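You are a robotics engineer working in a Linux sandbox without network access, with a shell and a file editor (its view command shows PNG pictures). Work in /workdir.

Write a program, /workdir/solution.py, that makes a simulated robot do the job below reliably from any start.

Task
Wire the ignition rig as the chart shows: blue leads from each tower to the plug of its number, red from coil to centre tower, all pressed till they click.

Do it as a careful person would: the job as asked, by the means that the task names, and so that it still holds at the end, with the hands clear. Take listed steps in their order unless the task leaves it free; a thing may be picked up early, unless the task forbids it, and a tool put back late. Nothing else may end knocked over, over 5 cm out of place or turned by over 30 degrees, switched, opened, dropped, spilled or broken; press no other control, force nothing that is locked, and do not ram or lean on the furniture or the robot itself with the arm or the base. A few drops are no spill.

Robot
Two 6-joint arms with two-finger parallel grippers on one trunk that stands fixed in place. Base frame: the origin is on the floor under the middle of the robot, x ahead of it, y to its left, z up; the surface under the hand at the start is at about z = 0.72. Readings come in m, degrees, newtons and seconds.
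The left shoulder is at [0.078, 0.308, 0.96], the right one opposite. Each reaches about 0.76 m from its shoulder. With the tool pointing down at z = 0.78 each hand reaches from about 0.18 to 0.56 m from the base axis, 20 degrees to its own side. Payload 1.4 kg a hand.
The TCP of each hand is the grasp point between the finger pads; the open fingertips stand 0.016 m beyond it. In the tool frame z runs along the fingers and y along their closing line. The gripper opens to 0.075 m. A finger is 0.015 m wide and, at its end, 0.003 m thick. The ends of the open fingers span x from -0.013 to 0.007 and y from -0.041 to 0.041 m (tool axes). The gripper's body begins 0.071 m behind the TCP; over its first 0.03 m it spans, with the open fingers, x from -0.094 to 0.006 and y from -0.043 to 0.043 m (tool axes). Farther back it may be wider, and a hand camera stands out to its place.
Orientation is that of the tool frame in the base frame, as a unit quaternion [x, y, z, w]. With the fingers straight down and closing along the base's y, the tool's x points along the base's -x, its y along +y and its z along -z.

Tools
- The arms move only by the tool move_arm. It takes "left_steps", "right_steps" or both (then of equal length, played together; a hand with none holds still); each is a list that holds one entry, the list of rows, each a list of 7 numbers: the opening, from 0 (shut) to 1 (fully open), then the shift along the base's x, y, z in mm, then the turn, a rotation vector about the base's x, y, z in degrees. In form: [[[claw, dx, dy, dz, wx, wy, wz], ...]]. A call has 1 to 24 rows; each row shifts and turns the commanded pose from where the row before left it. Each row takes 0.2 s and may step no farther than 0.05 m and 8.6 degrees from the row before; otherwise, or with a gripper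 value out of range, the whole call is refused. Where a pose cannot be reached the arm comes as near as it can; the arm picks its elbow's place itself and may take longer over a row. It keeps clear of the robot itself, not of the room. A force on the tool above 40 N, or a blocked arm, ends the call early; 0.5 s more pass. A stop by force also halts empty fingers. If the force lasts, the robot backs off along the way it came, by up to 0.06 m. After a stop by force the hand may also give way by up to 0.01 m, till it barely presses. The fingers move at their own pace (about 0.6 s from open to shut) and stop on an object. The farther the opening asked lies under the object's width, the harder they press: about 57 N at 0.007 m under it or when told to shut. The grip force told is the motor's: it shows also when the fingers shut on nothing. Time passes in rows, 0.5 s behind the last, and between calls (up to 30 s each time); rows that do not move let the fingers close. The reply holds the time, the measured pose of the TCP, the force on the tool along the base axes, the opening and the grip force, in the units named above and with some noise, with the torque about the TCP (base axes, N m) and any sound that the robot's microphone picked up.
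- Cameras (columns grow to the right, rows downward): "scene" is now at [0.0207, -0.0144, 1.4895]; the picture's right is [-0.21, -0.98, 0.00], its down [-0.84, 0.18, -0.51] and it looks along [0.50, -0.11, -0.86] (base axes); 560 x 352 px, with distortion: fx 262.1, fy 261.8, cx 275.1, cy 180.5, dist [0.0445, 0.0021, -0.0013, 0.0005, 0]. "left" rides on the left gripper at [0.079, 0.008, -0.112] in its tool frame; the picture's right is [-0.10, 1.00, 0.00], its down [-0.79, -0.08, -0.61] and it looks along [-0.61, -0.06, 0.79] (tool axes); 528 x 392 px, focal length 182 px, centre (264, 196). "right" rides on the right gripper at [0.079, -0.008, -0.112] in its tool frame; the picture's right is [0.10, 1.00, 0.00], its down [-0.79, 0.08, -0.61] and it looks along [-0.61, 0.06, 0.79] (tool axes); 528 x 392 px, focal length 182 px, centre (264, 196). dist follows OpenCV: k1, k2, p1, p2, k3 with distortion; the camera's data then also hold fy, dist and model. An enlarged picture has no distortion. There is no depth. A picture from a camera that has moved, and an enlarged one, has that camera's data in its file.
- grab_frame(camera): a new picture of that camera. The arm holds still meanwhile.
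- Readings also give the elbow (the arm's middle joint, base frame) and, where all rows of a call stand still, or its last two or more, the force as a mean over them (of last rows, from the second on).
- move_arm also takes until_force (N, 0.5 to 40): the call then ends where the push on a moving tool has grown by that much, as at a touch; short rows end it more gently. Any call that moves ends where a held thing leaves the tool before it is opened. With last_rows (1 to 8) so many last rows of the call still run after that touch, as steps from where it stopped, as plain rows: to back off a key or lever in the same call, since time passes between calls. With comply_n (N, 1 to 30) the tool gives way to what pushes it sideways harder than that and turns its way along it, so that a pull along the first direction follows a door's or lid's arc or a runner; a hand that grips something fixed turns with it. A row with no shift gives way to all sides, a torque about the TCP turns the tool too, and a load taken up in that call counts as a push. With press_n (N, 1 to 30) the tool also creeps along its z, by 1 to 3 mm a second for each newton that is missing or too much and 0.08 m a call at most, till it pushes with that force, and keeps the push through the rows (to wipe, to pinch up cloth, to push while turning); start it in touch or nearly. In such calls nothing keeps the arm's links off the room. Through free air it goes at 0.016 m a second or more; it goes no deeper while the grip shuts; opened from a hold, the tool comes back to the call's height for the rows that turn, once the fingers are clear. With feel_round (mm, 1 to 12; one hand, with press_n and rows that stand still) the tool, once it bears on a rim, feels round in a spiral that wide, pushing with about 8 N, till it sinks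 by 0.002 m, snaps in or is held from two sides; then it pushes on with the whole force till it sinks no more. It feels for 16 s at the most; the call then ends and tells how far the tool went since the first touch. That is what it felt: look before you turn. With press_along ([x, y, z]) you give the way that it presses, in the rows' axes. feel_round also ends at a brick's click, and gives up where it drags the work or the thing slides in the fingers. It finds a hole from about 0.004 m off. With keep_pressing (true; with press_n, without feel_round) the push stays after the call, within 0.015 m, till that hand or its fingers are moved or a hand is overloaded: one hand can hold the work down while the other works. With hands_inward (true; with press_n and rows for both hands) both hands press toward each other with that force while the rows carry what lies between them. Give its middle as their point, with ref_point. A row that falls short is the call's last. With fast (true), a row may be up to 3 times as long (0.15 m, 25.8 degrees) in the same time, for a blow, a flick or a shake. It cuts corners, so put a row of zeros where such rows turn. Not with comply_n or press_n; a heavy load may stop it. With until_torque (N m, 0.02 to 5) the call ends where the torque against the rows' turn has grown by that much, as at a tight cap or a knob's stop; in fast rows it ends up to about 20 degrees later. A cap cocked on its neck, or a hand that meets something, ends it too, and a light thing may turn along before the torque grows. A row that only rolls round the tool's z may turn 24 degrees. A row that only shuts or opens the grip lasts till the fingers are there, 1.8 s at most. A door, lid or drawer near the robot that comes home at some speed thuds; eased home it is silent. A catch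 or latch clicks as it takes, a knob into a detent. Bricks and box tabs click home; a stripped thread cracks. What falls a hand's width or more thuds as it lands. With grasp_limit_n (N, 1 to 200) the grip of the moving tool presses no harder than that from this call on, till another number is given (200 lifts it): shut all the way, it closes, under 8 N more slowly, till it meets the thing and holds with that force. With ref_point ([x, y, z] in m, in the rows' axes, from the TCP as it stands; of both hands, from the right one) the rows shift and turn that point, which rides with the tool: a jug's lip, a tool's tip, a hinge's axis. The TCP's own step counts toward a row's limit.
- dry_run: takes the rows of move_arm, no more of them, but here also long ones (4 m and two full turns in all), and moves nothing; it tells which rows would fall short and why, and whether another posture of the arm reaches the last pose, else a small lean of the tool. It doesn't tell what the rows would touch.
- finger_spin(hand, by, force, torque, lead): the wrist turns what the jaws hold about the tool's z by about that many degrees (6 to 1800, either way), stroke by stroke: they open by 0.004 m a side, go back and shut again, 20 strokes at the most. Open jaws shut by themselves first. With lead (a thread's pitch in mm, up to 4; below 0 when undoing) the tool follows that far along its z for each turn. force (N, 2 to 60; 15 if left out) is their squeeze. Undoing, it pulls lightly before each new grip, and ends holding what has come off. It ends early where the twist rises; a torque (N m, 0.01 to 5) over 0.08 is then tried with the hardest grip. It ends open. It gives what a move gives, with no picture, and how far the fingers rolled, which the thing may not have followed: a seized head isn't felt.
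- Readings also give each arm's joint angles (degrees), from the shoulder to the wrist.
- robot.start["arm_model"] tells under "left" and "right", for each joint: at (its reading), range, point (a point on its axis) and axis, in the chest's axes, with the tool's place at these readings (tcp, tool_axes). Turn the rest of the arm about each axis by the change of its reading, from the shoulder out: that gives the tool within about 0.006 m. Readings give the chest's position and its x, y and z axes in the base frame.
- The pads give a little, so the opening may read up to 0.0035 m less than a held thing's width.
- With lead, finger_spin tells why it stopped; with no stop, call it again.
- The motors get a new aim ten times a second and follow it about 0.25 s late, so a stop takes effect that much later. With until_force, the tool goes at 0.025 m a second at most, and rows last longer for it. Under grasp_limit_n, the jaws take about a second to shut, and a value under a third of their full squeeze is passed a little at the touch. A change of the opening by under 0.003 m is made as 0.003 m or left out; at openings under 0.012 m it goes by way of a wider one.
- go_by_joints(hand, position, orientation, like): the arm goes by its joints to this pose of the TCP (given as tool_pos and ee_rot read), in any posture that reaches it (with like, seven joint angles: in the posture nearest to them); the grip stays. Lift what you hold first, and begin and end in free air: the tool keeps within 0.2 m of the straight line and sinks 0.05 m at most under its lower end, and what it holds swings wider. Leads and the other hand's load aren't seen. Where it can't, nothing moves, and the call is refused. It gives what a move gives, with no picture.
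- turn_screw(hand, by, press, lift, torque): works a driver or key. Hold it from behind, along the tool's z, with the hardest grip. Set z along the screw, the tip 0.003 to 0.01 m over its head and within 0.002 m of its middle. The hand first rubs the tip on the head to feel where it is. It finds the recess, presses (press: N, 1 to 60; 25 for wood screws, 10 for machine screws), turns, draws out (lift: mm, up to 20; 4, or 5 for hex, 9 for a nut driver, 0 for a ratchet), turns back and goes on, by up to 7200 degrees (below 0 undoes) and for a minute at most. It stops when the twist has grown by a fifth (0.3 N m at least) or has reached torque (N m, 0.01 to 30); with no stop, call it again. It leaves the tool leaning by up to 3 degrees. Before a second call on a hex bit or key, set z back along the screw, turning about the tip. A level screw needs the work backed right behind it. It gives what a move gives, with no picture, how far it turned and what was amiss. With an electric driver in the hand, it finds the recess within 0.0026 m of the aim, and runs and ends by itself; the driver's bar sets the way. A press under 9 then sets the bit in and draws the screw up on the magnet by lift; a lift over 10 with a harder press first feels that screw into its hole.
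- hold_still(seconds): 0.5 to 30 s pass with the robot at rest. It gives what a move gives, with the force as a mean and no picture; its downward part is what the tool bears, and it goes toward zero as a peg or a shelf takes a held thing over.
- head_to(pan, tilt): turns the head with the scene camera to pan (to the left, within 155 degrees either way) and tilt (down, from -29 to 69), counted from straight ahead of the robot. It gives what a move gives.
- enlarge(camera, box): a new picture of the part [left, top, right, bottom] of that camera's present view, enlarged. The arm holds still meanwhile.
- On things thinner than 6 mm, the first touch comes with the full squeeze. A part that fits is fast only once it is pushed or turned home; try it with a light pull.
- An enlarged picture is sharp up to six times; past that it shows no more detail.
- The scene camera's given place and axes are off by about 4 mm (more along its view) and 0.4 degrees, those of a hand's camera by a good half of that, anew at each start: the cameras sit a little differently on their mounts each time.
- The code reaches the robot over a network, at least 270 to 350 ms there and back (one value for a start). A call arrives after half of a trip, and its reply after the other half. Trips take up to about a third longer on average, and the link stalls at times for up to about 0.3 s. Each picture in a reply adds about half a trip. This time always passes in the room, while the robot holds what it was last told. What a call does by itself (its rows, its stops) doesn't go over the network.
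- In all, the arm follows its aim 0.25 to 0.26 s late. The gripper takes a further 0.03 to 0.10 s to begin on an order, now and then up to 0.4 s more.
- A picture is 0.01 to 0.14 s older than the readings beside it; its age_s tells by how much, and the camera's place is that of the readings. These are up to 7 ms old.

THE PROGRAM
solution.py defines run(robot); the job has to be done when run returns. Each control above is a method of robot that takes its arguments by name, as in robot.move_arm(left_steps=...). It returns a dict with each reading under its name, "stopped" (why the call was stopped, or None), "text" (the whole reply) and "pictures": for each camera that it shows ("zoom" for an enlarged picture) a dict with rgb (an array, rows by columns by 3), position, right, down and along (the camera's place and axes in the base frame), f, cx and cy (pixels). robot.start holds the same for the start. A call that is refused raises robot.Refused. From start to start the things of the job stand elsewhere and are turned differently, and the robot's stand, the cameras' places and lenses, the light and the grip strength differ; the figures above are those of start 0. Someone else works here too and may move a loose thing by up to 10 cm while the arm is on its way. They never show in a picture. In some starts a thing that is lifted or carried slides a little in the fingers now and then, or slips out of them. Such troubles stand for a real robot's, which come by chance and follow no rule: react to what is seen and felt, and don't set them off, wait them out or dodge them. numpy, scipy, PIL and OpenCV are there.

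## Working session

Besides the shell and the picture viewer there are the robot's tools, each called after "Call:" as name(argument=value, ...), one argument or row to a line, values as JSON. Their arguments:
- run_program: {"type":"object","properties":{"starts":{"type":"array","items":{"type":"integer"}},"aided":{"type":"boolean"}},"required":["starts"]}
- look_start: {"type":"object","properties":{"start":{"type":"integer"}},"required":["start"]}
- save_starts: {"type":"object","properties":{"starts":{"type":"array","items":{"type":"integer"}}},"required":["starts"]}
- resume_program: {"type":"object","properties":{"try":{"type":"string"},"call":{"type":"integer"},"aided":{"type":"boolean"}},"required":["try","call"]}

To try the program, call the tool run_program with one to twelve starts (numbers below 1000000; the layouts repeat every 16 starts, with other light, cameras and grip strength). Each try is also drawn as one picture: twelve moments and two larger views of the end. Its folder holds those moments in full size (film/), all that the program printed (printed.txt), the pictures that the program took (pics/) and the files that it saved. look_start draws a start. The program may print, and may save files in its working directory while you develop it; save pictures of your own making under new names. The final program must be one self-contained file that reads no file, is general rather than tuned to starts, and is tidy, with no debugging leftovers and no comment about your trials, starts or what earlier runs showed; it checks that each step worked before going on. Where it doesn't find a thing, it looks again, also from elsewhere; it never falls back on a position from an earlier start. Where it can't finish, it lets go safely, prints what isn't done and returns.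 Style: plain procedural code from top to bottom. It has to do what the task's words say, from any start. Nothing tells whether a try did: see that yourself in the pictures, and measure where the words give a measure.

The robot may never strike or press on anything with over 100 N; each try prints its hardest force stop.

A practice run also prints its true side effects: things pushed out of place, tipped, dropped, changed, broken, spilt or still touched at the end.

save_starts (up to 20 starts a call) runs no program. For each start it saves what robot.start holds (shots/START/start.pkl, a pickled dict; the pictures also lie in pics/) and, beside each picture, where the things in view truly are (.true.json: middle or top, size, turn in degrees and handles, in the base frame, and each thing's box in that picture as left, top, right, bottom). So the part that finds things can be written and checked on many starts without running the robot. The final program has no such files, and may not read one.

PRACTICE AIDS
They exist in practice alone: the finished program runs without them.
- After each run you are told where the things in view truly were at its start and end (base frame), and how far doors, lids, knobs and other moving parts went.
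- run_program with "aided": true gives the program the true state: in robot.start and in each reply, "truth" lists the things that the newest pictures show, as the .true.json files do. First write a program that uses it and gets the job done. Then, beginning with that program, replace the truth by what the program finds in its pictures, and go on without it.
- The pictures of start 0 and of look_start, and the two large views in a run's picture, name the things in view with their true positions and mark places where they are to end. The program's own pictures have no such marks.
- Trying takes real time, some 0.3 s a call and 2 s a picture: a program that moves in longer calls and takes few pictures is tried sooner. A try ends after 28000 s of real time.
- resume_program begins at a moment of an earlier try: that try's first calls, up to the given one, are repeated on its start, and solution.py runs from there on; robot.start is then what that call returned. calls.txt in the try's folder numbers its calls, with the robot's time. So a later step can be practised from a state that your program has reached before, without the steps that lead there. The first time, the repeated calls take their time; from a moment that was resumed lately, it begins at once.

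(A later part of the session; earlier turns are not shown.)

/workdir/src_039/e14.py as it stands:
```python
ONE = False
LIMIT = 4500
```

```bash
cd /workdir; cat src/p9_wire.py src/p9_swing.py src/dev_tail.py src/e14.py
```

```text
# ---------------------------------------------------------------- the job

TIME_ALLOWED = 7000.0  # seconds, after which the robot gives up


def colour_at(name):
    return "red" if name in ("coil", "centre tower") else "blue"


def open_jobs():
    return [(names, colour) for names, colour in JOBS if not all(name in S.plugged for name in names)]


def time_left():
    return S.last["time_s"] - S.robot.start["time_s"] < TIME_ALLOWED


def inspect():
    """Look the rig over and strike off the sockets that are seen to be empty.

    Gives the pictures, the cable that leaves each plugged boot, and the free sockets over which a cable lies.
    """
    hand = max(SIDE, key=lambda hand: SIDE[hand] * rig_pose()[1, 3])
    rest(*SIDE)
    views = survey(hand, carry(rig_pose(), [0.02, 0.0, 0.79]), [0.2, 0.2])
    ridges = {colour: [ridge(view, colour) for view in views] for colour in COLOURS}
    for name, B in list(S.plugged.items()):
        holes = sorted(find_hole(view, socket_place(name), 0.004)[1] for view in views)
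        say('   holes', name, np.round(holes, 2)) if holes[-1] > 0.3 else 0
        if holes[-1] > 0.55 or sum(holes[-2:]) > 0.7:
            say('EMPTY', name)
            del S.plugged[name]
            S.pops = max(S.pops - 1, 0)
        else:
            options = seated(name, tail_heading(B) + np.radians(np.arange(-45, 46, 5)))
            S.plugged[name] = likely_boots(views, colour_at(name), options, 1)[0]
    lines = {}
    for names, colour in JOBS:
        for name in set(names) & set(S.plugged):
            line = trace_from_boot(views, ridges[colour], S.plugged[name])
            lines[name] = line[:np.r_[reached_by(names, line[1:]), False].argmin() + 1]
    S.strands = np.vstack([np.zeros((0, 3)), *lines.values()])
    covered = []
    for name in [name for name in SOCKETS if name not in S.plugged]:
        shares = [cable_over(view, socket_place(name)) for view in views]
        if min(shares) > 0.15 or (max(shares) > 0.1 and any(passing(line, socket_place(name)) < COVERING for line in lines.values())):
            covered.append(name)
            say('   cover', name, np.round(shares, 2))
    keep('rig', views, lines)
    say('inspect', [6 * len(l) - 6 for l in lines.values()], covered, {n[0] + n[-1]: int(np.degrees(tail_heading(B))) for n, B in S.plugged.items()})
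    return views, lines, covered


def clear_sockets():
    """Look the rig over, and get the plugged cables off the sockets that are still free."""
    for attempt in range(7):
        views, lines, covered = inspect()
        if not covered or not S.plugged or attempt == 6:
            return
        choice = choose_swivel(lines, covered)
        if (choice is None or attempt % 2 == 0) and drag_aside(views, covered[attempt // 2 % len(covered)]):
            continue
        if choice:
            swivel(*choice)
        elif attempt >= 2:
            return


def press_again(name):
    """Press a boot that was left in a socket. Gives whether that has settled it, by a click or by its being gone."""
    B = S.plugged.pop(name)
    hand = min(SIDE, key=lambda hand: pressing_pose(hand, name, B)[0])
    rest(*SIDE)
    clicked = press_home(hand, name, colour_at(name), B)
    if clicked is not None:
        S.plugged[name] = B
    return clicked is not False


def press_loose():
    """After a pop that nothing explains, press the boots till the loose one has clicked; one that will not click is drawn out."""
    for name in list(S.plugged)[::-1]:
        if S.pops > 0:
            S.pops -= press_again(name)
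    S.pops = 0
    S.unclicked = [name for name in S.unclicked if name in S.plugged and not press_again(name) and not press_again(name)]
    if S.unclicked:
        unplug(S.unclicked[0])
        S.unclicked = [name for name in S.unclicked if name in S.plugged]


def raise_lead(hand):
    """Lift the lead that a hand holds and hold it up. Gives False where it is caught on something."""
    if not hoist(hand):
        return False
    present(hand, -S.held[hand][:3, 0] if hand in S.held else np.zeros(3))
    return True


def mend_grip(hand, plan, anchor):
    """Change a grip with which a boot cannot be seated; where that has not helped, put the lead down."""
    plan.regrips = (plan.regrips + 1) % 4
    plan.failed = {name: 0.6 * cost for name, cost in plan.failed.items()}
    if plan.regrips == 0:
        put_down(hand, anchor)
    elif anchor is None and tool(hand)[2, 3] < 1.15 and not raise_lead(hand):
        let_go(hand, TAKE_OPENING)
    else:
        regrip(hand, plan, anchor)


def cable_holder():
    """The hand that holds a lead up, by a boot or by its cable, or None."""
    return next(iter(S.held), None) or next((hand for hand in SIDE if holds_cable(hand)), None)


def free_hands(names):
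    """Put down the lead that the hands hold for a pair of sockets."""
    for hand in list(S.held)[1:]:
        let_go(hand, TAKE_OPENING, STAND_OFF)
    if cable_holder():
        put_down(cable_holder(), next((S.plugged[name] for name in names if name in S.plugged), None))


def wire(names, colour):
    """Put in a lead that is held or half plugged, going on from whatever state a mishap leaves, until the hands are free."""
    plan = make_plan(names, colour)
    plan.barred = 0
    for _ in range(20):
        for hand in [hand for hand in S.held if not holds_boot(hand)]:
            say('lost', hand, opening(hand))
            let_go(hand, TAKE_OPENING)
        home = [name for name in names if name in S.plugged]
        checkpoint(names=names)
        if len(home) == 2 or not (home or cable_holder()) or not time_left() or (plan.barred >= 3 and len(S.plugged) > 1):
            break
        if len(S.held) == 1 and best_seating(plan).anew:
            mend_grip(cable_holder(), plan, S.plugged[home[0]] if home else None)
        elif len(home) + len(S.held) == 2:
            seat_boot(plan)
        elif home:
            unplug(home[0])
        else:
            holder = cable_holder()
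            trouble = "lost" if tool(holder)[2, 3] < 1.15 and not raise_lead(holder) else take_boot(holder, plan)
            say('take', trouble)
            if trouble == "lost":
                let_go(holder, TAKE_OPENING)
            elif trouble:
                lay_down(holder)
    free_hands(names)


def next_job():
    """The lead to go on with: one that is half plugged, or else the next of the colour that a hand could pick up. Or None."""
    jobs = open_jobs()
    begun = [job for job in jobs if any(name in S.plugged for name in job[0])]
    if begun:
        return begun[0]
    (_, socket), first_colour = jobs[0]
    pick = fetch({colour: 3.5 * (colour != first_colour) for _, colour in jobs}, SOCKETS[socket][1])
    return pick and next(job for job in jobs if job[1] == pick.colour)


def wire_all():
    fruitless = 0
    while open_jobs() and time_left() and fruitless < 3:
        job, before = next_job(), (list(S.plugged), S.stops, S.pops)
        say('JOB', job)
        if job:
            wire(*job)
        fruitless = 0 if job else fruitless + 1
        if job not in open_jobs():
            S.missed, S.tangles = [], 0
        if not job or S.plans[job[0]].barred or before != (list(S.plugged), S.stops, S.pops):
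            clear_sockets()
            press_loose()


def set_up(robot):
    begin(robot)
    rest(*SIDE)
    if not find_rig():
        return False
    find_chart()
    choose_rests()
    calibrated = []
    for hand in SIDE:
        calibrated.append(calibrate_arm(hand) or calibrate_arm(hand))
        rest(hand)
    say('set up', calibrated, S.calibration[:4], np.round(S.chart, 3))
    return all(calibrated)


def run(robot):
    try:
        if set_up(robot):
            wire_all()
        else:
            print("The rig could not be found and measured.")
    except robot.Refused as refusal:
        print("The robot refused a call:", refusal)
        free_hands(open_jobs()[0][0] if len(S.plugged) % 2 else ())
    rest(*SIDE)
    for names, colour in open_jobs():
        print("Not done: the %s lead from %s to %s." % (colour, *names))
    for name in S.unclicked:
        print("Not done: the boot in %s has not clicked home." % name)


# ---------------------------------------------------------------- changing an awkward grip
# The free hand pinches the boot's pin and turns the boot about its tail between the other hand's opened fingers.

PINCHES = np.array([pose(turn(2, around) @ turn(1, -np.pi / 2 - along) @ turn(2, flip), [0, 0, 0.0235]) @ pose(np.eye(3), [0.002, 0, -0.01])
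                    for around in np.radians(np.arange(-75, 76, 25)) for along in np.radians([-15, 10, 35, 60]) for flip in (0, np.pi)])


def turning_grip(hand, new, fraction):
    """The grip some way from the present one to a new one, a little deeper and farther from the barrel."""
    old = S.held[hand][:3, :3].T
    R = rotation(np.asarray(fraction)[..., None] * rotvec(new[..., :3, :3] @ old.T)) @ old
    return pose(R, GRIP_POINT - [0.0035, 0, 0]) @ pose(np.eye(3), 0.007 * UP) @ inverse(PAD)


def posture_costs(hand, T):
    """Joint angles for the tool's poses, and what it costs that they are near their ends."""
    q = joints_for(hand, T)
    room = np.minimum(joint_room(hand, q), np.nan_to_num(q[..., 2]) - 0.35)
    return np.nan_to_num(q), 30 * np.maximum(0.25 - room, 0) ** 2 + 99 * (room < 0.07)


def meeting_costs(hand, T, pinching, cable):
    """How near the arms come to their end stops, each other, the bench and a cable, and how they hide the boot between them."""
    poses, q, cost, gaps = {hand: T, OTHER[hand]: pinching}, {}, 0, []
    for arm in SIDE:
        q[arm], awkward = posture_costs(arm, poses[arm])
        body = body_balls(arm, q[arm])
        gaps += [room_gaps(arm, q[arm], PINCH_OPENING).min(1) - 0.01, strand_gap(arm, q[arm], PINCH_OPENING), sight_gap(*cable, *body)]
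        sight = sight_gap((poses[OTHER[arm]] @ mount(OTHER[arm]))[:, :3, 3], T[:, :3, 3], *body)
        cost = cost + awkward + 100 * np.clip(0.015 - sight, 0, 0.02)
    gap = np.min(gaps + [arms_gap("left", q["left"], PINCH_OPENING, q["right"], PINCH_OPENING, 0.009)], 0)
    return cost + 200 * np.maximum(0.018 - gap, 0) + 99 * (gap < 0.006)


def turning_places(hand, anchor):
    """Random poses of a hand that leave the cable of its boot nearly straight, the two ends of that cable, and the costs."""
    count = 20000
    if anchor is None:
        near, cost = holding_places(hand, count, 0.0, [0.05, 0.07, 0.02])
        far, cost = near - 0.2 * UP, cost + 10 * off_table(near) + 12 * np.maximum(1.22 - near[:, 2], 0)
    else:
        far, span = np.tile(carry(anchor, TAIL_END - [0.03, 0, 0]), (count, 1)), S.random.uniform(0.14, 0.195, (count, 1))
        near = far + span * unit(UP + S.random.normal(0, 0.6, (count, 3)))
        cost = 20 * (0.195 - span[:, 0]) + 30 * np.maximum(0.93 - near[:, 2], 0)
    axis = unit(unit(near - far) + S.random.normal(0, 0.7, (count, 3)))
    B = frame(np.cross(axis, S.random.normal(size=(count, 3))), axis, near) @ pose(np.eye(3), [0.03, 0, 0] - TAIL_END)
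    T = B @ inverse(S.held[hand])
    q, awkward = posture_costs(hand, T)
    cost = cost + awkward + 1.5 * (1 - dot(axis, unit(near - far))) + 0.2 * norm(q - joints(hand))
    index = np.argsort(cost + S.random.uniform(0, 1.5, count))[:1500]
    return T[index], np.array([near[index], far[index]]), cost[index]


def choose_turn(hand, anchor, grip_cost):
    """The cheapest way to change a grip: its cost, where the hand holds the boot, the pinch and the new grip."""
    helper, pinches = OTHER[hand], S.held[hand] @ PINCHES
    T, cable, cost = turning_places(hand, anchor)
    cost = cost[:, None] + 0.5 * posture_costs(helper, backed(T[:, None] @ pinches, STAND_OFF))[1]
    t, p = cheapest(cost + posture_costs(helper, T[:, None] @ pinches)[1], 3000, 4.0)
    cost, start = cost[t, p], meeting_costs(hand, T[t], T[t] @ pinches[p], cable[:, t])
    k, = cheapest(cost + start, 400, 2.0)
    T, cable, p, cost = T[t[k]], cable[:, t[k]], p[k], cost[k]
    start = np.maximum(start[k], meeting_costs(hand, T, backed(T @ pinches[p], STAND_OFF), cable))
    grip_cost = grip_cost + 0.3 * norm(rotvec(GRIPS[:, :3, :3] @ S.held[hand][:3, :3]))
    awkward = posture_costs(helper, T[:, None] @ inverse(GRIPS) @ PINCHES[p, None])[1]
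    k, g = cheapest((cost + start)[:, None] + grip_cost + awkward, 1200, 4.0)
    on_the_way = [meeting_costs(hand, T[k], T[k] @ inverse(turning_grip(hand, GRIPS[g], fraction)) @ PINCHES[p[k]], cable[:, k])
                  for fraction in (0.25, 0.5, 0.75, 1.0)]
    cost = cost[k] + grip_cost[g] + np.max([start[k]] + on_the_way, 0)
    i = cost.argmin()
    return SimpleNamespace(cost=cost[i], pose=T[k[i]], pinch=PINCHES[p[k[i]]], index=g[i], cable=cable[:, k[i]])


def regrip(hand, plan, anchor):
    """Change a hand's grip on its boot with the help of the free hand; anchor is the lead's other boot if that is plugged."""
    helper, turning = OTHER[hand], choose_turn(hand, anchor, grip_costs(plan, hand, 2 * REGRIP_COST))
    say('regrip', hand, anchor is not None, 'cost %.1f' % turning.cost, np.degrees(rotvec(S.held[hand][:3, :3].T)).round(), np.degrees([LEANS[turning.index], TILTS[turning.index]]).round(), turning.pinch[:3, 2].round(1))
    needs = hanging(hand) if anchor is None else carrying(plan)
    if turning.cost > 50 or not travel({hand: joints_for(hand, turning.pose)}, 0.12, needs) or strained():
        return
    S.claw[helper], B = PINCH_OPENING, tool(hand) @ S.held[hand]
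    if not travel({helper: joints_for(helper, backed(B @ turning.pinch, STAND_OFF))}, 0.15,
                  lambda q: [sight_gap(*turning.cable, *arm_balls(helper, q[helper], PINCH_OPENING)) - 0.06]):
        return
    B = close_in(helper, plan.colour, B, turning.pinch, 0.004)
    for _ in range(2):
        if B is not None and opening(helper) > 0.008:  # the fingertips have met the barrel
            set_grip(helper, PINCH_OPENING)
            glide({helper: shifted(backed(tool(helper), 0.002), 0.002 * B[:3, 2])}, 0.04)
            set_grip(helper, 0.0)
            say('closed', opening(helper))
    if B is not None and 0.003 < opening(helper) < 0.008:
        pinch, grips = inverse(B) @ tool(helper), turning_grip(hand, GRIPS[turning.index], np.r_[0, eased(22)])
        path = as_read(helper, joints_for(helper, B @ inverse(S.held.pop(hand)) @ inverse(grips) @ pinch))
        set_grip(hand, PINCH_OPENING)
        stopped = play({helper: path[np.cumsum(np.isnan(path).any((1, 2))) == 0]}) if not np.isnan(path[0]).any() else "out of reach"
        say('   turned', stopped, opening(helper), F(helper).round())
        B = tool(helper) @ inverse(pinch)
        grip = GRIPS[norm(rotvec(inverse(B @ GRIPS)[:, :3, :3] @ tool(hand)[:3, :3])).argmin()]
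        B = shut_on_tail(hand, plan.colour, B, grip) if opening(helper) > 0.003 else None
        if B is not None and not holds_boot(hand):
            let_go(hand, TAKE_OPENING, 0.04)
            B = close_in(hand, plan.colour, tool(helper) @ inverse(pinch), grip, 0.005)
        if B is None or not holds_boot(hand):
            let_go(hand, TAKE_OPENING, STAND_OFF)
            rest(hand)
            put_down(helper, anchor)
            return
        S.held[hand] = inverse(tool(hand)) @ B
    let_go(helper, PINCH_OPENING, STAND_OFF)
    travel({helper: S.rest[helper]}, extra=lambda q: [sight_gap(*turning.cable, *arm_balls(helper, q[helper], PINCH_OPENING)) - 0.06])
    measure_grip(hand, plan.colour, 0.003)
    say('regripped', np.degrees(rotvec(S.held[hand][:3, :3].T)).round(), opening(hand))


def put_down(hand, anchor):
    """Let go of a lead that is plugged at its other end, or else lay it on the table."""
    if anchor is None:
        lay_down(hand)
    else:
        let_go(hand, TAKE_OPENING, STAND_OFF)
        rest(hand)

# ================= development only
import pickle, os, time, sys, glob
np.set_printoptions(precision=4, suppress=True, linewidth=200)
_call = call
LIMIT = 1e9
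class Enough(Exception): pass
DEV = SimpleNamespace(n=0, log=[], t0=time.process_time())
def call(name, **arguments):
    if S.last['time_s'] > LIMIT: say('TIME'); raise Enough()
    r = _call(name, **arguments); DEV.n += 1
    if r.get('stopped'): say('STOP', r['stopped'].split('hand)')[-1][:70])
    known = ('left', 'right', 'time_s', 'chest', 'head', 'stopped', 'text', 'pictures', 'truth')
    extra = {a: b for a, b in r.items() if not a.startswith(known + ('stops so',)) and 'times' not in a and a != 'taken'}
    if extra: say(str(extra)[:200])
    if r.get('stopped') and 'blocked' in r['stopped']: keep('blocked')
    return r
def say(*a):
    import re
    t = re.sub(r'np\.\w+\(([^)]*)\)', r'\1', ' '.join(str(x) for x in a)).replace("'", '')
    print('[%d %.0fs cpu%.0f]' % (DEV.n, S.last['time_s'], time.process_time() - DEV.t0), t, flush=True, file=open('log.txt', 'a'))
def checkpoint(tag='', **more):
    d = {k: v for k, v in vars(S).items() if k != 'robot'}; d['last'] = {a: b for a, b in S.last.items() if a != 'pictures'}
    pickle.dump((d, more), open('ck_%04d%s.pkl' % (DEV.n, tag), 'wb')); say('checkpoint', tag)
def restore(robot, path):
    d, more = pickle.load(open(glob.glob('/workdir/runs/' + path + '*.pkl')[0], 'rb')); vars(S).update(d); S.robot = robot
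    DEV.n = int(path.split('ck_')[1][:4])
    return more
def savelog(): pickle.dump(DEV.log, open('log.pkl', 'wb'))
def auto(robot):
    for f in sorted(glob.glob('/workdir/runs/*/ck_*.pkl'), reverse=True):
        d, more = pickle.load(open(f, 'rb'))
        if abs(d['last']['time_s'] - robot.start['time_s']) < 3 and all(np.allclose(d['last'][h + '_tool_pos'], robot.start[h + '_tool_pos'], atol=6e-4) for h in SIDE):
            S.pops = S.stops = S.tangles = 0; S.plans = {}; S.unclicked = []; S.seen_before = S.in_the_way = np.zeros((0, 3)); vars(S).update(d); S.robot = robot; take_readings(robot.start); DEV.n = int(f.split('ck_')[1][:4]); print('restored', f)
            return more
    raise RuntimeError('no checkpoint')
def keep(tag, *things):
    def strip(x):
        if isinstance(x, (list, tuple)): return type(x)(strip(y) for y in x)
        if isinstance(x, SimpleNamespace): return SimpleNamespace(**{k: v for k, v in vars(x).items() if k != 'colours'})
        return x
    st = {k: v for k, v in vars(S).items() if k not in ('robot', 'scene', 'hand_view', 'plans')}; st['last'] = {a: b for a, b in S.last.items() if a != 'pictures'}
    pickle.dump((strip(things), st), open('keep_%04d_%s.pkl' % (DEV.n, tag), 'wb'))
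def F(h): return np.array(S.last.get(h + '_mean force', S.last[h + '_force']))
def guarded(f, default=None):
    def g(*a):
        import traceback
        try: return f(*a)
        except Enough: raise
        except Exception:
            say('CRASH', traceback.format_exc()[-900:]); DEV.crashes = getattr(DEV, 'crashes', 0) + 1
            if DEV.crashes > 3: raise Enough()
            return default
    return g
wire, clear_sockets, next_job, press_loose, drag_aside = guarded(wire), guarded(clear_sockets), guarded(next_job), guarded(press_loose), guarded(drag_aside)
_run = run
def run(robot):
    try:
        if robot.start['time_s'] > 1:
            more = auto(robot)
            wire(more['names'], colour_at(more['names'][0]))
            if not ONE: clear_sockets(); wire_all()
            rest(*SIDE)
        else: _run(robot)
    except Enough: pass
    print('plugged', len(S.plugged), 'time', int(S.last['time_s']), 'calls', DEV.n)
ONE = False
ONE = False
LIMIT = 4800
```

```bash
cd /workdir; cat src/p6_pick.py src/p7_plan.py
```

```text
# ---------------------------------------------------------------- picking a lead up by its cable

PICK_OPENING = 0.018
PATCH = np.array([0.2, 0.15])  # half the sides of a patch of the bench that is searched at once
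FINGERTIPS = np.array([[x, y * (PICK_OPENING / 2 + 0.001), 0.016] for x in (-0.007, 0.005) for y in (-1, 1)])


def backed(T, distance):
    """The tool's pose drawn back along its fingers."""
    return shifted(T, -np.asarray(distance)[..., None] * T[..., :3, 2])


def holds_cable(hand):
    return 0.0025 < opening(hand) < 0.0075


def pinch_poses(line):
    """Ways to pinch a cable, as tool poses, their places on the line and their costs."""
    k, sign, tilt, lean = (a.ravel() for a in np.meshgrid(
        np.arange(2, len(line) - 2), (1, -1), np.radians([-20, 0, 15, 30, 42]), np.radians([-36, -18, 0, 18, 36])))
    along = unit(line[k + 2] - line[k - 2])
    T = frame(-UP, sign[:, None] * along, line[k]) @ pose(turn(0, lean) @ turn(1, -tilt), np.zeros(3))
    T = T @ pose(np.eye(3), [0.001, 0, -0.007])
    sunk = np.maximum(-0.0035 - bench_distance(carry(T, FINGERTIPS)).min(-1), 0) / -T[:, 2, 2]
    beside = bench_distance(carry(backed(T, sunk), FINGERTIPS * [1, 1.1, 1]) + 0.008 * UP).min(-1)
    cost = 0.6 * tilt ** 2 + 2.2 * lean ** 2 + 3 * along[:, 2] ** 2 + 60 * sunk + 500 * np.maximum(0.004 - beside, 0) + 2 * (beside < 0)
    good = (sunk < 0.0085) & (np.abs(along[:, 2]) < 0.75)
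    return backed(T, sunk)[good], k[good], cost[good]


def best_pinch(line, others, place_costs):
    """The cheapest way to pinch a cable without meeting the others: its cost, the hand and the pose."""
    T, k, cost = pinch_poses(line)
    local = carry(inverse(T), np.vstack([line] + others))
    near = box_distance(np.abs(local[..., 0] + 0.002) - 0.008, np.abs(local[..., 1]) - PICK_OPENING / 2 - 0.003, local[..., 2] - 0.016)
    near[:, :len(line)][np.abs(np.arange(len(line)) - k[:, None]) < 8] = 1
    cost = cost + place_costs[k] + 250 * np.maximum(0.012 - near.min(1), 0)
    cost = cost + 1.5 * sum(norm(line[k] - place) < 0.025 for place in S.missed)
    best = (np.inf, None, None)
    for hand in SIDE:
        q, above = joints_for(hand, T), joints_for(hand, backed(T, 0.055))
        room = np.minimum(np.minimum(joint_room(hand, q), joint_room(hand, above)), q[:, 2] - 0.4)
        index = np.flatnonzero(room > 0.05)
        total = cost[index] + 2 * np.maximum(0.25 - room[index], 0)
        index, total = index[np.argsort(total)[:400]], np.sort(total)[:400]
        if len(index):
            gaps = room_gaps(hand, q[index], PICK_OPENING)
            body, fingers = gaps[:, 2 * len(FINGER_BALLS):].min(1), gaps[:, :2 * len(FINGER_BALLS)].min(1)
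            shanks = gaps[:, :2 * len(FINGER_BALLS)][:, np.tile(FINGER_BALLS[:, 2] < 0, 2)].min(1)
            total = (total + 60 * np.maximum(0.025 - body, 0) + 400 * np.maximum(0.005 - shanks, 0)
                     + 99 * ((body < 0.008) | (fingers < -0.006)))
            total = total + 40 * np.maximum(0.015 - strand_gap(hand, q[index], PICK_OPENING), 0)
            if total.min() < best[0]:
                best = (total.min(), hand, T[index[total.argmin()]])
    return best


def boot_places(line):
    """About where the boots lie that a traced cable ends in."""
    return np.array([line[end] + 0.02 * unit(line[end] - line[near]) for end, near in ((0, 2), (-1, -3))])


def cover_cost(other, line):
    """How likely another cable is to come along with a lead: it may lie across it, over its boots, or under its pins."""
    apart, to_boots = denser(other)[:, None] - line, denser(other)[:, None] - boot_places(line)
    crossing = norm(apart[..., :2]) < 0.005
    return max(1.0 + 5.0 * (apart[crossing][:, 2].max() > 0.003) if crossing.any() else 0,
               2.8 * ((norm(to_boots[..., :2]) < 0.022) & (to_boots[..., 2] > 0.002)).any())


def on_rig(points):
    """From 0 to 1, how likely it is that plugged cables will come to lie over the points."""
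    x, y, _ = np.moveaxis(to_rig(points), -1, 0)
    return np.clip(1 - box_distance(np.abs(x - 0.02) - 0.14, np.abs(y) - 0.14, -1.0) / 0.04, 0, 1)


def reached_by(names, points):
    """Whether points are so near to the plugged ends of a lead that its cable may pass through them."""
    ends = [carry(S.plugged[name], TAIL_END - [0.02, 0, 0]) for name in names if name in S.plugged]
    return sum(norm(points - end) for end in ends) < CABLE_LENGTH - 0.03 if ends else np.zeros(points.shape[:-1], bool)


def within_reach(points, colour):
    """Whether the cable of any plugged lead of a colour may pass through the points."""
    return np.any([reached_by(names, points) for names, kind in JOBS if kind == colour], 0)


def is_plugged(line):
    tails = [carry(B, TAIL_END) for B in S.plugged.values()]
    if any(norm(line - tail).min() < 0.015 for tail in tails):
        return True
    return len(S.strands) > 0 and np.mean(cKDTree(S.strands).query(line)[0] < 0.006) > 0.5


def pinch_cable(pick):
    """Pinch a cable, after a close look at where it lies now, and lift it a little. Gives whether the hand has it."""
    hand, T = pick.hand, pick.pose
    rest(OTHER[hand])
    S.claw[hand] = PICK_OPENING
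    if not travel({hand: joints_for(hand, backed(T, 0.055))}):
        return False
    glide({hand: backed(T, 0.035)})
    settle(hand, backed(T, 0.035), tolerance=0.002)
    points = pick.cables[norm(pick.cables - T[:3, 3]) < 0.04]
    view = look(hand, points, 0.02)
    steps = np.arange(-0.01, 0.0101, 0.001)
    shifts = (steps[:, None, None] * T[:3, 1] + steps[::2, None] * T[:3, 0]).reshape(-1, 3)
    score = cable_score([view], [ridge(view, pick.colour)], points + shifts[:, None]).clip(-0.2).mean(1)
    k = (score - 2000 * dot(shifts, shifts)).argmax()
    if score[k] > 0.3:
        T = shifted(T, shifts[k] * [1, 1, 0])
        settle(hand, backed(T, 0.02), tolerance=0.0015)
        glide({hand: T}, 0.04, until_force=20)
        set_grip(hand, 0.0)
        if holds_cable(hand):
            glide({hand: shifted(T, pick.lift * UP)}, 0.04)
        if holds_cable(hand):
            return True
        set_grip(hand, PICK_OPENING)
    S.missed.append(T[:3, 3])
    glide({hand: backed(T, 0.055)})
    return False


def lifting_costs(line, others):
    """For each point of a loose cable, how poor a place it is to lift the lead by."""
    from_end = STEP * np.minimum(np.arange(len(line)), np.arange(len(line))[::-1])
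    off_place = np.abs(from_end - 0.04) if S.tangles % 3 == 2 else np.maximum(0.11 - from_end, 0)  # a hook that is lifted first sheds its load
    boots = np.vstack([boot_places(other) for other in [line] + others])
    return (450 * np.minimum(off_place, 0.11) ** 2 + 60 * np.maximum(0.04 - norm(line[:, None] - boots).min(1), 0)
            + 99 * (norm(line[:, None] - S.strands) < 0.009).any(1))


def pick_options(found, colour_costs, region):
    """The ways to pick up one of the traced cables within a region, for the colours that are wanted."""
    options = []
    for colour, colour_cost in colour_costs.items():
        for line in found[colour]:
            others = [other for lines in found.values() for other in lines if other is not line]
            doubtful = within_reach(line, colour)
            surely_loose = np.sum(~doubtful) > 9
            if len(line) <= (10 if colour == "blue" else 22) or (not surely_loose and is_plugged(line)):
                continue
            cost, hand, T = best_pinch(line, others, lifting_costs(line, others) + 99 * ~region(line) + 2.0 * doubtful)
            cost += colour_cost + sum(cover_cost(other, line) for other in others) + 12 * max(0.27 - STEP * len(line), 0)
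            cost += 1.5 * S.tangles * S.random.random() - 7.5 * (norm(line[:, None, :2] - S.in_the_way[:, :2]) < 0.045).any()
            if surely_loose:
                cost -= 1.2 * on_rig(line).max() + 3.2 * on_rig(line).mean()
            else:
                cost += 10 + 5 * sum(norm(line - place).min() < 0.015 for place in S.missed)
            if cost < 50:
                options.append(SimpleNamespace(cost=cost, hand=hand, pose=T, colour=colour, line=line, lift=0.03,
                                               cables=np.vstack(found[colour])))
    return options


def options_around(centre, colour_costs):
    """Look at a patch of the bench. Gives the ways to pick up a lead there."""
    looker = min(SIDE, key=lambda hand: norm(centre[:2] - [0.06, 0.3 * SIDE[hand]]))
    views = survey(looker, centre, PATCH)

    def in_patch(points):
        return (np.abs(points[..., :2] - centre[:2]) < PATCH + 0.03).all(-1) & (points[..., 2] > TABLE_Z) & (points[..., 2] < 0.9)

    found = {colour: trace_cables(views, colour, in_patch) for colour in COLOURS}
    options = pick_options(found, colour_costs, in_patch)
    keep('pick', views, found, options)
    say('options', to_rig(centre)[:2].round(2), [(o.colour[0], round(o.cost, 1)) for o in options])
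    return options


def unexplained_cable(view, colour, known):
    """The places on the bench before which a scene picture shows other cable than the known one, and whether it may be plugged."""
    pixels = loose_pixels(view, colour, known)
    pixels = pixels[bench_distance(at_height(view, pixels, TABLE_Z + 0.01)) > -0.04]
    doubtful = np.any([within_reach(at_height(view, pixels, z), colour) for z in np.arange(0.73, 0.9, 0.02)], 0)
    return at_height(view, pixels, TABLE_Z + 0.01), doubtful


def patch_to_search(colour_costs, side, searched):
    """The middle of the least searched patch with the most loose cable, above all on the rig and on one side of it."""
    rest(*SIDE)
    view = look("scene", carry(rig_pose(), [[x, y, TABLE_Z] for x in (-0.2, 0.35) for y in (-0.4, 0.45)]), 0.0)
    seen = {colour: unexplained_cable(view, colour, S.strands) for colour in COLOURS}
    S.loose = np.vstack([places[~doubtful | ~on_rig(places).astype(bool)] for places, doubtful in seen.values()])
    S.seen_before = np.vstack([unexplained_cable(view, colour, S.strands[:0])[0] for colour in COLOURS])
    keep('patch', view, seen)
    if len(S.in_the_way) and not searched:
        return np.r_[S.in_the_way[:, :2].mean(0), TABLE_Z + 0.005]
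    centres = np.array([(x, y) for x in np.arange(-0.04, 0.2, 0.03) for y in np.arange(-0.26, 0.29, 0.03)])
    amount = 30 * np.abs(centres[:, 1])
    for colour, cost in colour_costs.items():
        places, doubtful = seen[colour]
        spots = to_rig(places)[:, :2]
        weight = np.where(doubtful, 0.1, 1 + 8 * on_rig(places) * (not searched) + (spots[:, 1] * side > 0)) * np.exp(-0.5 * cost)
        amount = amount + np.exp(-(((spots - centres[:, None]) / (0.8 * PATCH)) ** 4).sum(-1)) @ weight
    for place in searched:
        amount = amount * (1 - 0.85 * np.exp(-(norm((centres - to_rig(place)[:2]) / [0.3, 0.2])) ** 2))
    return carry(rig_pose(), np.r_[centres[amount.argmax()], TABLE_Z + 0.005])


def fetch(colour_costs, side):
    """Pick up the loose lead that is easiest to get; the longer the search, the worse a one will do. Gives the pick, or None."""
    searched, options = [], []
    for good_enough in (3.3, 8, 9, 14, 20, 50, 50, 50):
        searched.append(patch_to_search(colour_costs, side, searched))
        options += options_around(searched[-1], colour_costs)
        pick = min(options, key=lambda option: option.cost, default=None)
        if pick and pick.cost < good_enough:
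            say('pick', pick.hand, pick.colour, round(pick.cost, 1), to_rig(pick.pose[:3, 3]).round(2))
            if pinch_cable(pick):
                S.in_the_way = np.zeros((0, 3))
                S.loose = S.loose[cKDTree(pick.line[:, :2]).query(S.loose[:, :2])[0] > 0.012]
                return pick
            say('pick missed')
            searched, options = searched[:-2], []
    return None


# ---------------------------------------------------------------- planning how the boots go in
# A grip is the tool's pose in the frame of the boot whose tail it holds.

GRIP_POINT = np.array([-0.0165, 0.0, -0.0045])
RELEASE_OPENING = 0.02
STIFFNESS = np.array([300.0, 300.0, 300.0, 11.0, 10.0, 9.0])  # of the joints, N m per radian
HEADINGS = np.radians(np.arange(-180, 180, 10))
LEANS, TILTS = (a.ravel() for a in np.meshgrid(np.radians(np.r_[-160:-60:20, -60:61:10, 80:181:20]), np.radians([-15, 0, 10, 20, 30])))
REGRIP_COST = 4.0
PAD = pose(np.eye(3), [-0.001, 0.0, 0.006])  # where the tail lies between the fingers
GRIPS = (pose(turn(0, LEANS) @ turn(1, -TILTS), GRIP_POINT - np.outer(0.003 * np.abs(TILTS) + 0.0017 * np.abs(np.sin(LEANS)), [1, 0, 0]))
         @ inverse(PAD))


def seated(name, angle):
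    """Pose of a boot that is home in a socket, with its tail heading that way."""
    return frame(-UP, -heading(np.asarray(angle, float)), socket_place(name) + BARREL_BASE * UP)


def yielding(hand, q, point):
    """How far the joints must be aimed beyond q for each newton that a point of the tool is to push along x, y and z."""
    T = forward(hand, q[..., None, :] + 1e-4 * np.eye(7, 6))
    places = dot(T[..., :3, :3], point[..., None, None, :]) + T[..., :3, 3]
    return (places[..., :6, :] - places[..., 6:, :]) / 1e-4 / STIFFNESS[:, None]


def pressing_costs(hand, T, point, width):
    """How awkward it is for a hand to press down with a point of its tool at the poses T."""
    q, point = joints_for(hand, T), np.broadcast_to(point, T.shape[:-2] + (3,))
    room = np.minimum(joint_room(hand, q), joint_room(hand, joints_for(hand, shifted(T, 0.04 * UP))))
    room = np.minimum(np.minimum(room, joint_room(hand, q - 25 * yielding(hand, q, point)[..., 2]) + 0.05), np.nan_to_num(q[..., 2]) - 0.38)
    good, cost = room > 0.06, np.full(room.shape, 99.0)
    if good.any():
        gaps = room_gaps(hand, q[good], width)
        body, fingers = gaps[:, 2 * len(FINGER_BALLS):].min(1), gaps[:, :2 * len(FINGER_BALLS)].min(1)
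        strut = unit(point[good] + TCP_FROM_WRIST + [0, 0, 0.04])
        cost[good] = (12 * np.maximum(0.3 - room[good], 0) ** 2 + 12 * np.maximum(1.05 - q[good][:, 2], 0) ** 2
                      + 2.5 * (1 + dot(T[good][:, 2, :3], strut))
                      + 100 * np.maximum(0.025 - body, 0) + 250 * np.maximum(0.004 - fingers, 0)
                      + 99 * ((body < 0.006) | (fingers < -0.002))
                      + 25 * np.maximum(0.008 - strand_gap(hand, q[good], width), 0))
    return cost


def seating_costs(hand, name, grips):
    """For each grip and heading of the tail, how awkward it is for the hand to put a boot into a socket."""
    boots = seated(name, HEADINGS)
    slant = np.arccos(unit(PIN_TIP - (grips @ mount(hand))[:, :3, 3])[:, 2:])  # seen from straight above, the boot hides its pin
    return (pressing_costs(hand, boots @ grips[:, None], carry(inverse(grips), PIN_TIP)[:, None], RELEASE_OPENING)
            + 80 * np.maximum(0.6 - slant, 0) ** 2 + 15 * np.maximum(slant - 0.95, 0) ** 2)


def tail_costs(name):
    """For each heading, how near the tail of a boot in a socket comes to the things about it."""
    gap = bench_distance(carry(seated(name, HEADINGS), TAIL_END - np.outer([0, 0.009, 0.018, 0.027], [1, 0, 0]))).min(1)
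    return 120 * np.maximum(0.014 - gap, 0) + 30 * (gap < 0.008)


def loop_shapes(names):
    """For each pair of tail headings, the curve that a lead's cable would roughly take, seen from above."""
    ways = heading(HEADINGS)[:, :2]
    a, b = (socket_place(name)[:2] - TAIL_END[0] * ways for name in names)
    t = np.linspace(0, 1, 25)[:, None]
    chord = (1 - t) ** 2 * (1 + 2 * t) * a[:, None, None] + t ** 2 * (3 - 2 * t) * b[:, None]
    bulge = t * (1 - t) ** 2 * ways[:, None, None] + t ** 2 * (1 - t) * ways[:, None]
    size = np.full(chord.shape[:2] + (1, 1), 0.3)
    for _ in range(8):
        length = norm(np.diff(chord + size * bulge, axis=2)).sum(2)
        size = np.clip(size + 1.5 * (0.87 * CABLE_LENGTH - length)[..., None, None], 0.05, 1.2)
    return chord + size * bulge


def loop_costs(names):
    """For each pair of tail headings, how sharply the cable bends and how near it comes to free sockets and loose leads."""
    curves = loop_shapes(names)
    steps = np.diff(curves, axis=2)
    bends = np.arccos(np.clip(dot(unit(steps[:, :, 1:]), unit(steps[:, :, :-1])), -1, 1))
    cost = 0.004 * np.minimum(bends ** 2 / np.maximum(norm(steps[:, :, 1:]), 0.008), 150).sum(2)
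    cost = cost + tail_costs(names[0])[:, None] + tail_costs(names[1])
    for name in SOCKETS:
        if name not in S.plugged:
            part = {names[0]: slice(8, None), names[1]: slice(-8)}.get(name, slice(None))
            nearest = norm(curves[:, :, part] - socket_place(name)[:2]).min(2)
            cost = cost + 2.0 * np.exp(-(nearest / 0.028) ** 2)
    loose = S.loose[np.abs(to_rig(S.loose)[:, 1]) > 0.16, :2]
    return cost + 0.2 * np.exp(-(cKDTree(loose).query(curves)[0] / 0.02) ** 2).sum(2).clip(max=5)


def make_plan(names, colour):
    """Costs of all the ways to put in one lead, for both ways to share its sockets out between the hands.

    What has failed before with this lead is remembered.
    """
    plan = S.plans.setdefault(names, SimpleNamespace(
        names=names, colour=colour, shares=[dict(zip(SIDE, pair)) for pair in (names, names[::-1])],
        failed={name: np.zeros(len(HEADINGS)) for name in names}, clearings=0, given_up=0, regrips=0, covered=0, barred=0))
    plan.seating = {hand: np.array([seating_costs(hand, share[hand], GRIPS) for share in plan.shares]) for hand in SIDE}
    loop, leftward = loop_costs(names), socket_place(names[1])[1] - socket_place(names[0])[1]
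    plan.loop = np.array([loop + 10 * max(leftward, 0), loop.T + 10 * max(-leftward, 0)])
    return plan


def off_heading(angle):
    """How far each of the headings is from an angle."""
    return np.abs((HEADINGS - angle + np.pi) % (2 * np.pi) - np.pi)


def tail_heading(B):
    return np.arctan2(-B[1, 0], -B[0, 0])


def hand_costs(plan, hand):
    """For each share and heading of the tail, the cost of a hand's part: with the grip that it has, and with a new one."""
    costs = np.full((2, 2, len(HEADINGS)), 99.0)
    for k, share in enumerate(plan.shares):
        name = share[hand]
        if name in S.plugged:
            costs[0, k] *= (off_heading(tail_heading(S.plugged[name])) > 0.09) | (hand in S.held)
            continue
        if hand in S.held:
            costs[0, k] = plan.failed[name] + seating_costs(hand, name, inverse(S.held[hand])[None])[0]
        again = (REGRIP_COST + 1.5 * plan.regrips) * (hand in S.held)
        costs[1, k] = 0.5 * plan.failed[name] + plan.seating[hand][k].min(0) + again
    return costs


def heading_costs(plan):
    """Cost for each share and each pair of tail headings (left, right)."""
    return plan.loop + hand_costs(plan, "left").min(0)[:, :, None] + hand_costs(plan, "right").min(0)[:, None]


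def best_seating(plan):
    """The cheapest way to go on: its cost, and for each hand the socket, the tail's heading and whether it must grip anew."""
    cost = heading_costs(plan)
    k, *ways = index = np.unravel_index(cost.argmin(), cost.shape)
    return SimpleNamespace(cost=cost.min(), index=index, sockets=plan.shares[k], angles=dict(zip(SIDE, HEADINGS[ways])),
                           anew=[hand for hand, way in zip(SIDE, ways) if hand in S.held and hand_costs(plan, hand)[:, k, way].argmin()])


def grip_costs(plan, hand, most=REGRIP_COST):
    """For each of the grips that a hand may take, how much more than the best one it costs to go on with."""
    own = hand_costs(plan, hand)
    others = heading_costs(plan).min(2 if hand == "left" else 1) - own.min(0) + own[1] - plan.seating[hand].min(1)
    cost = (plan.seating[hand] + others[:, None]).min((0, 2)).reshape(len(set(TILTS)), -1)
    cost = np.minimum(cost - cost.min(), most)
    cost = (0.5 * cost + 0.5 * ndimage.uniform_filter(cost, 3, mode="nearest")).ravel() + 2 * (TILTS - 0.2) ** 2
    cost = cost + 0.7 * np.maximum(np.abs(LEANS) - 1.3, 0)
    return cost - cost.min()
```

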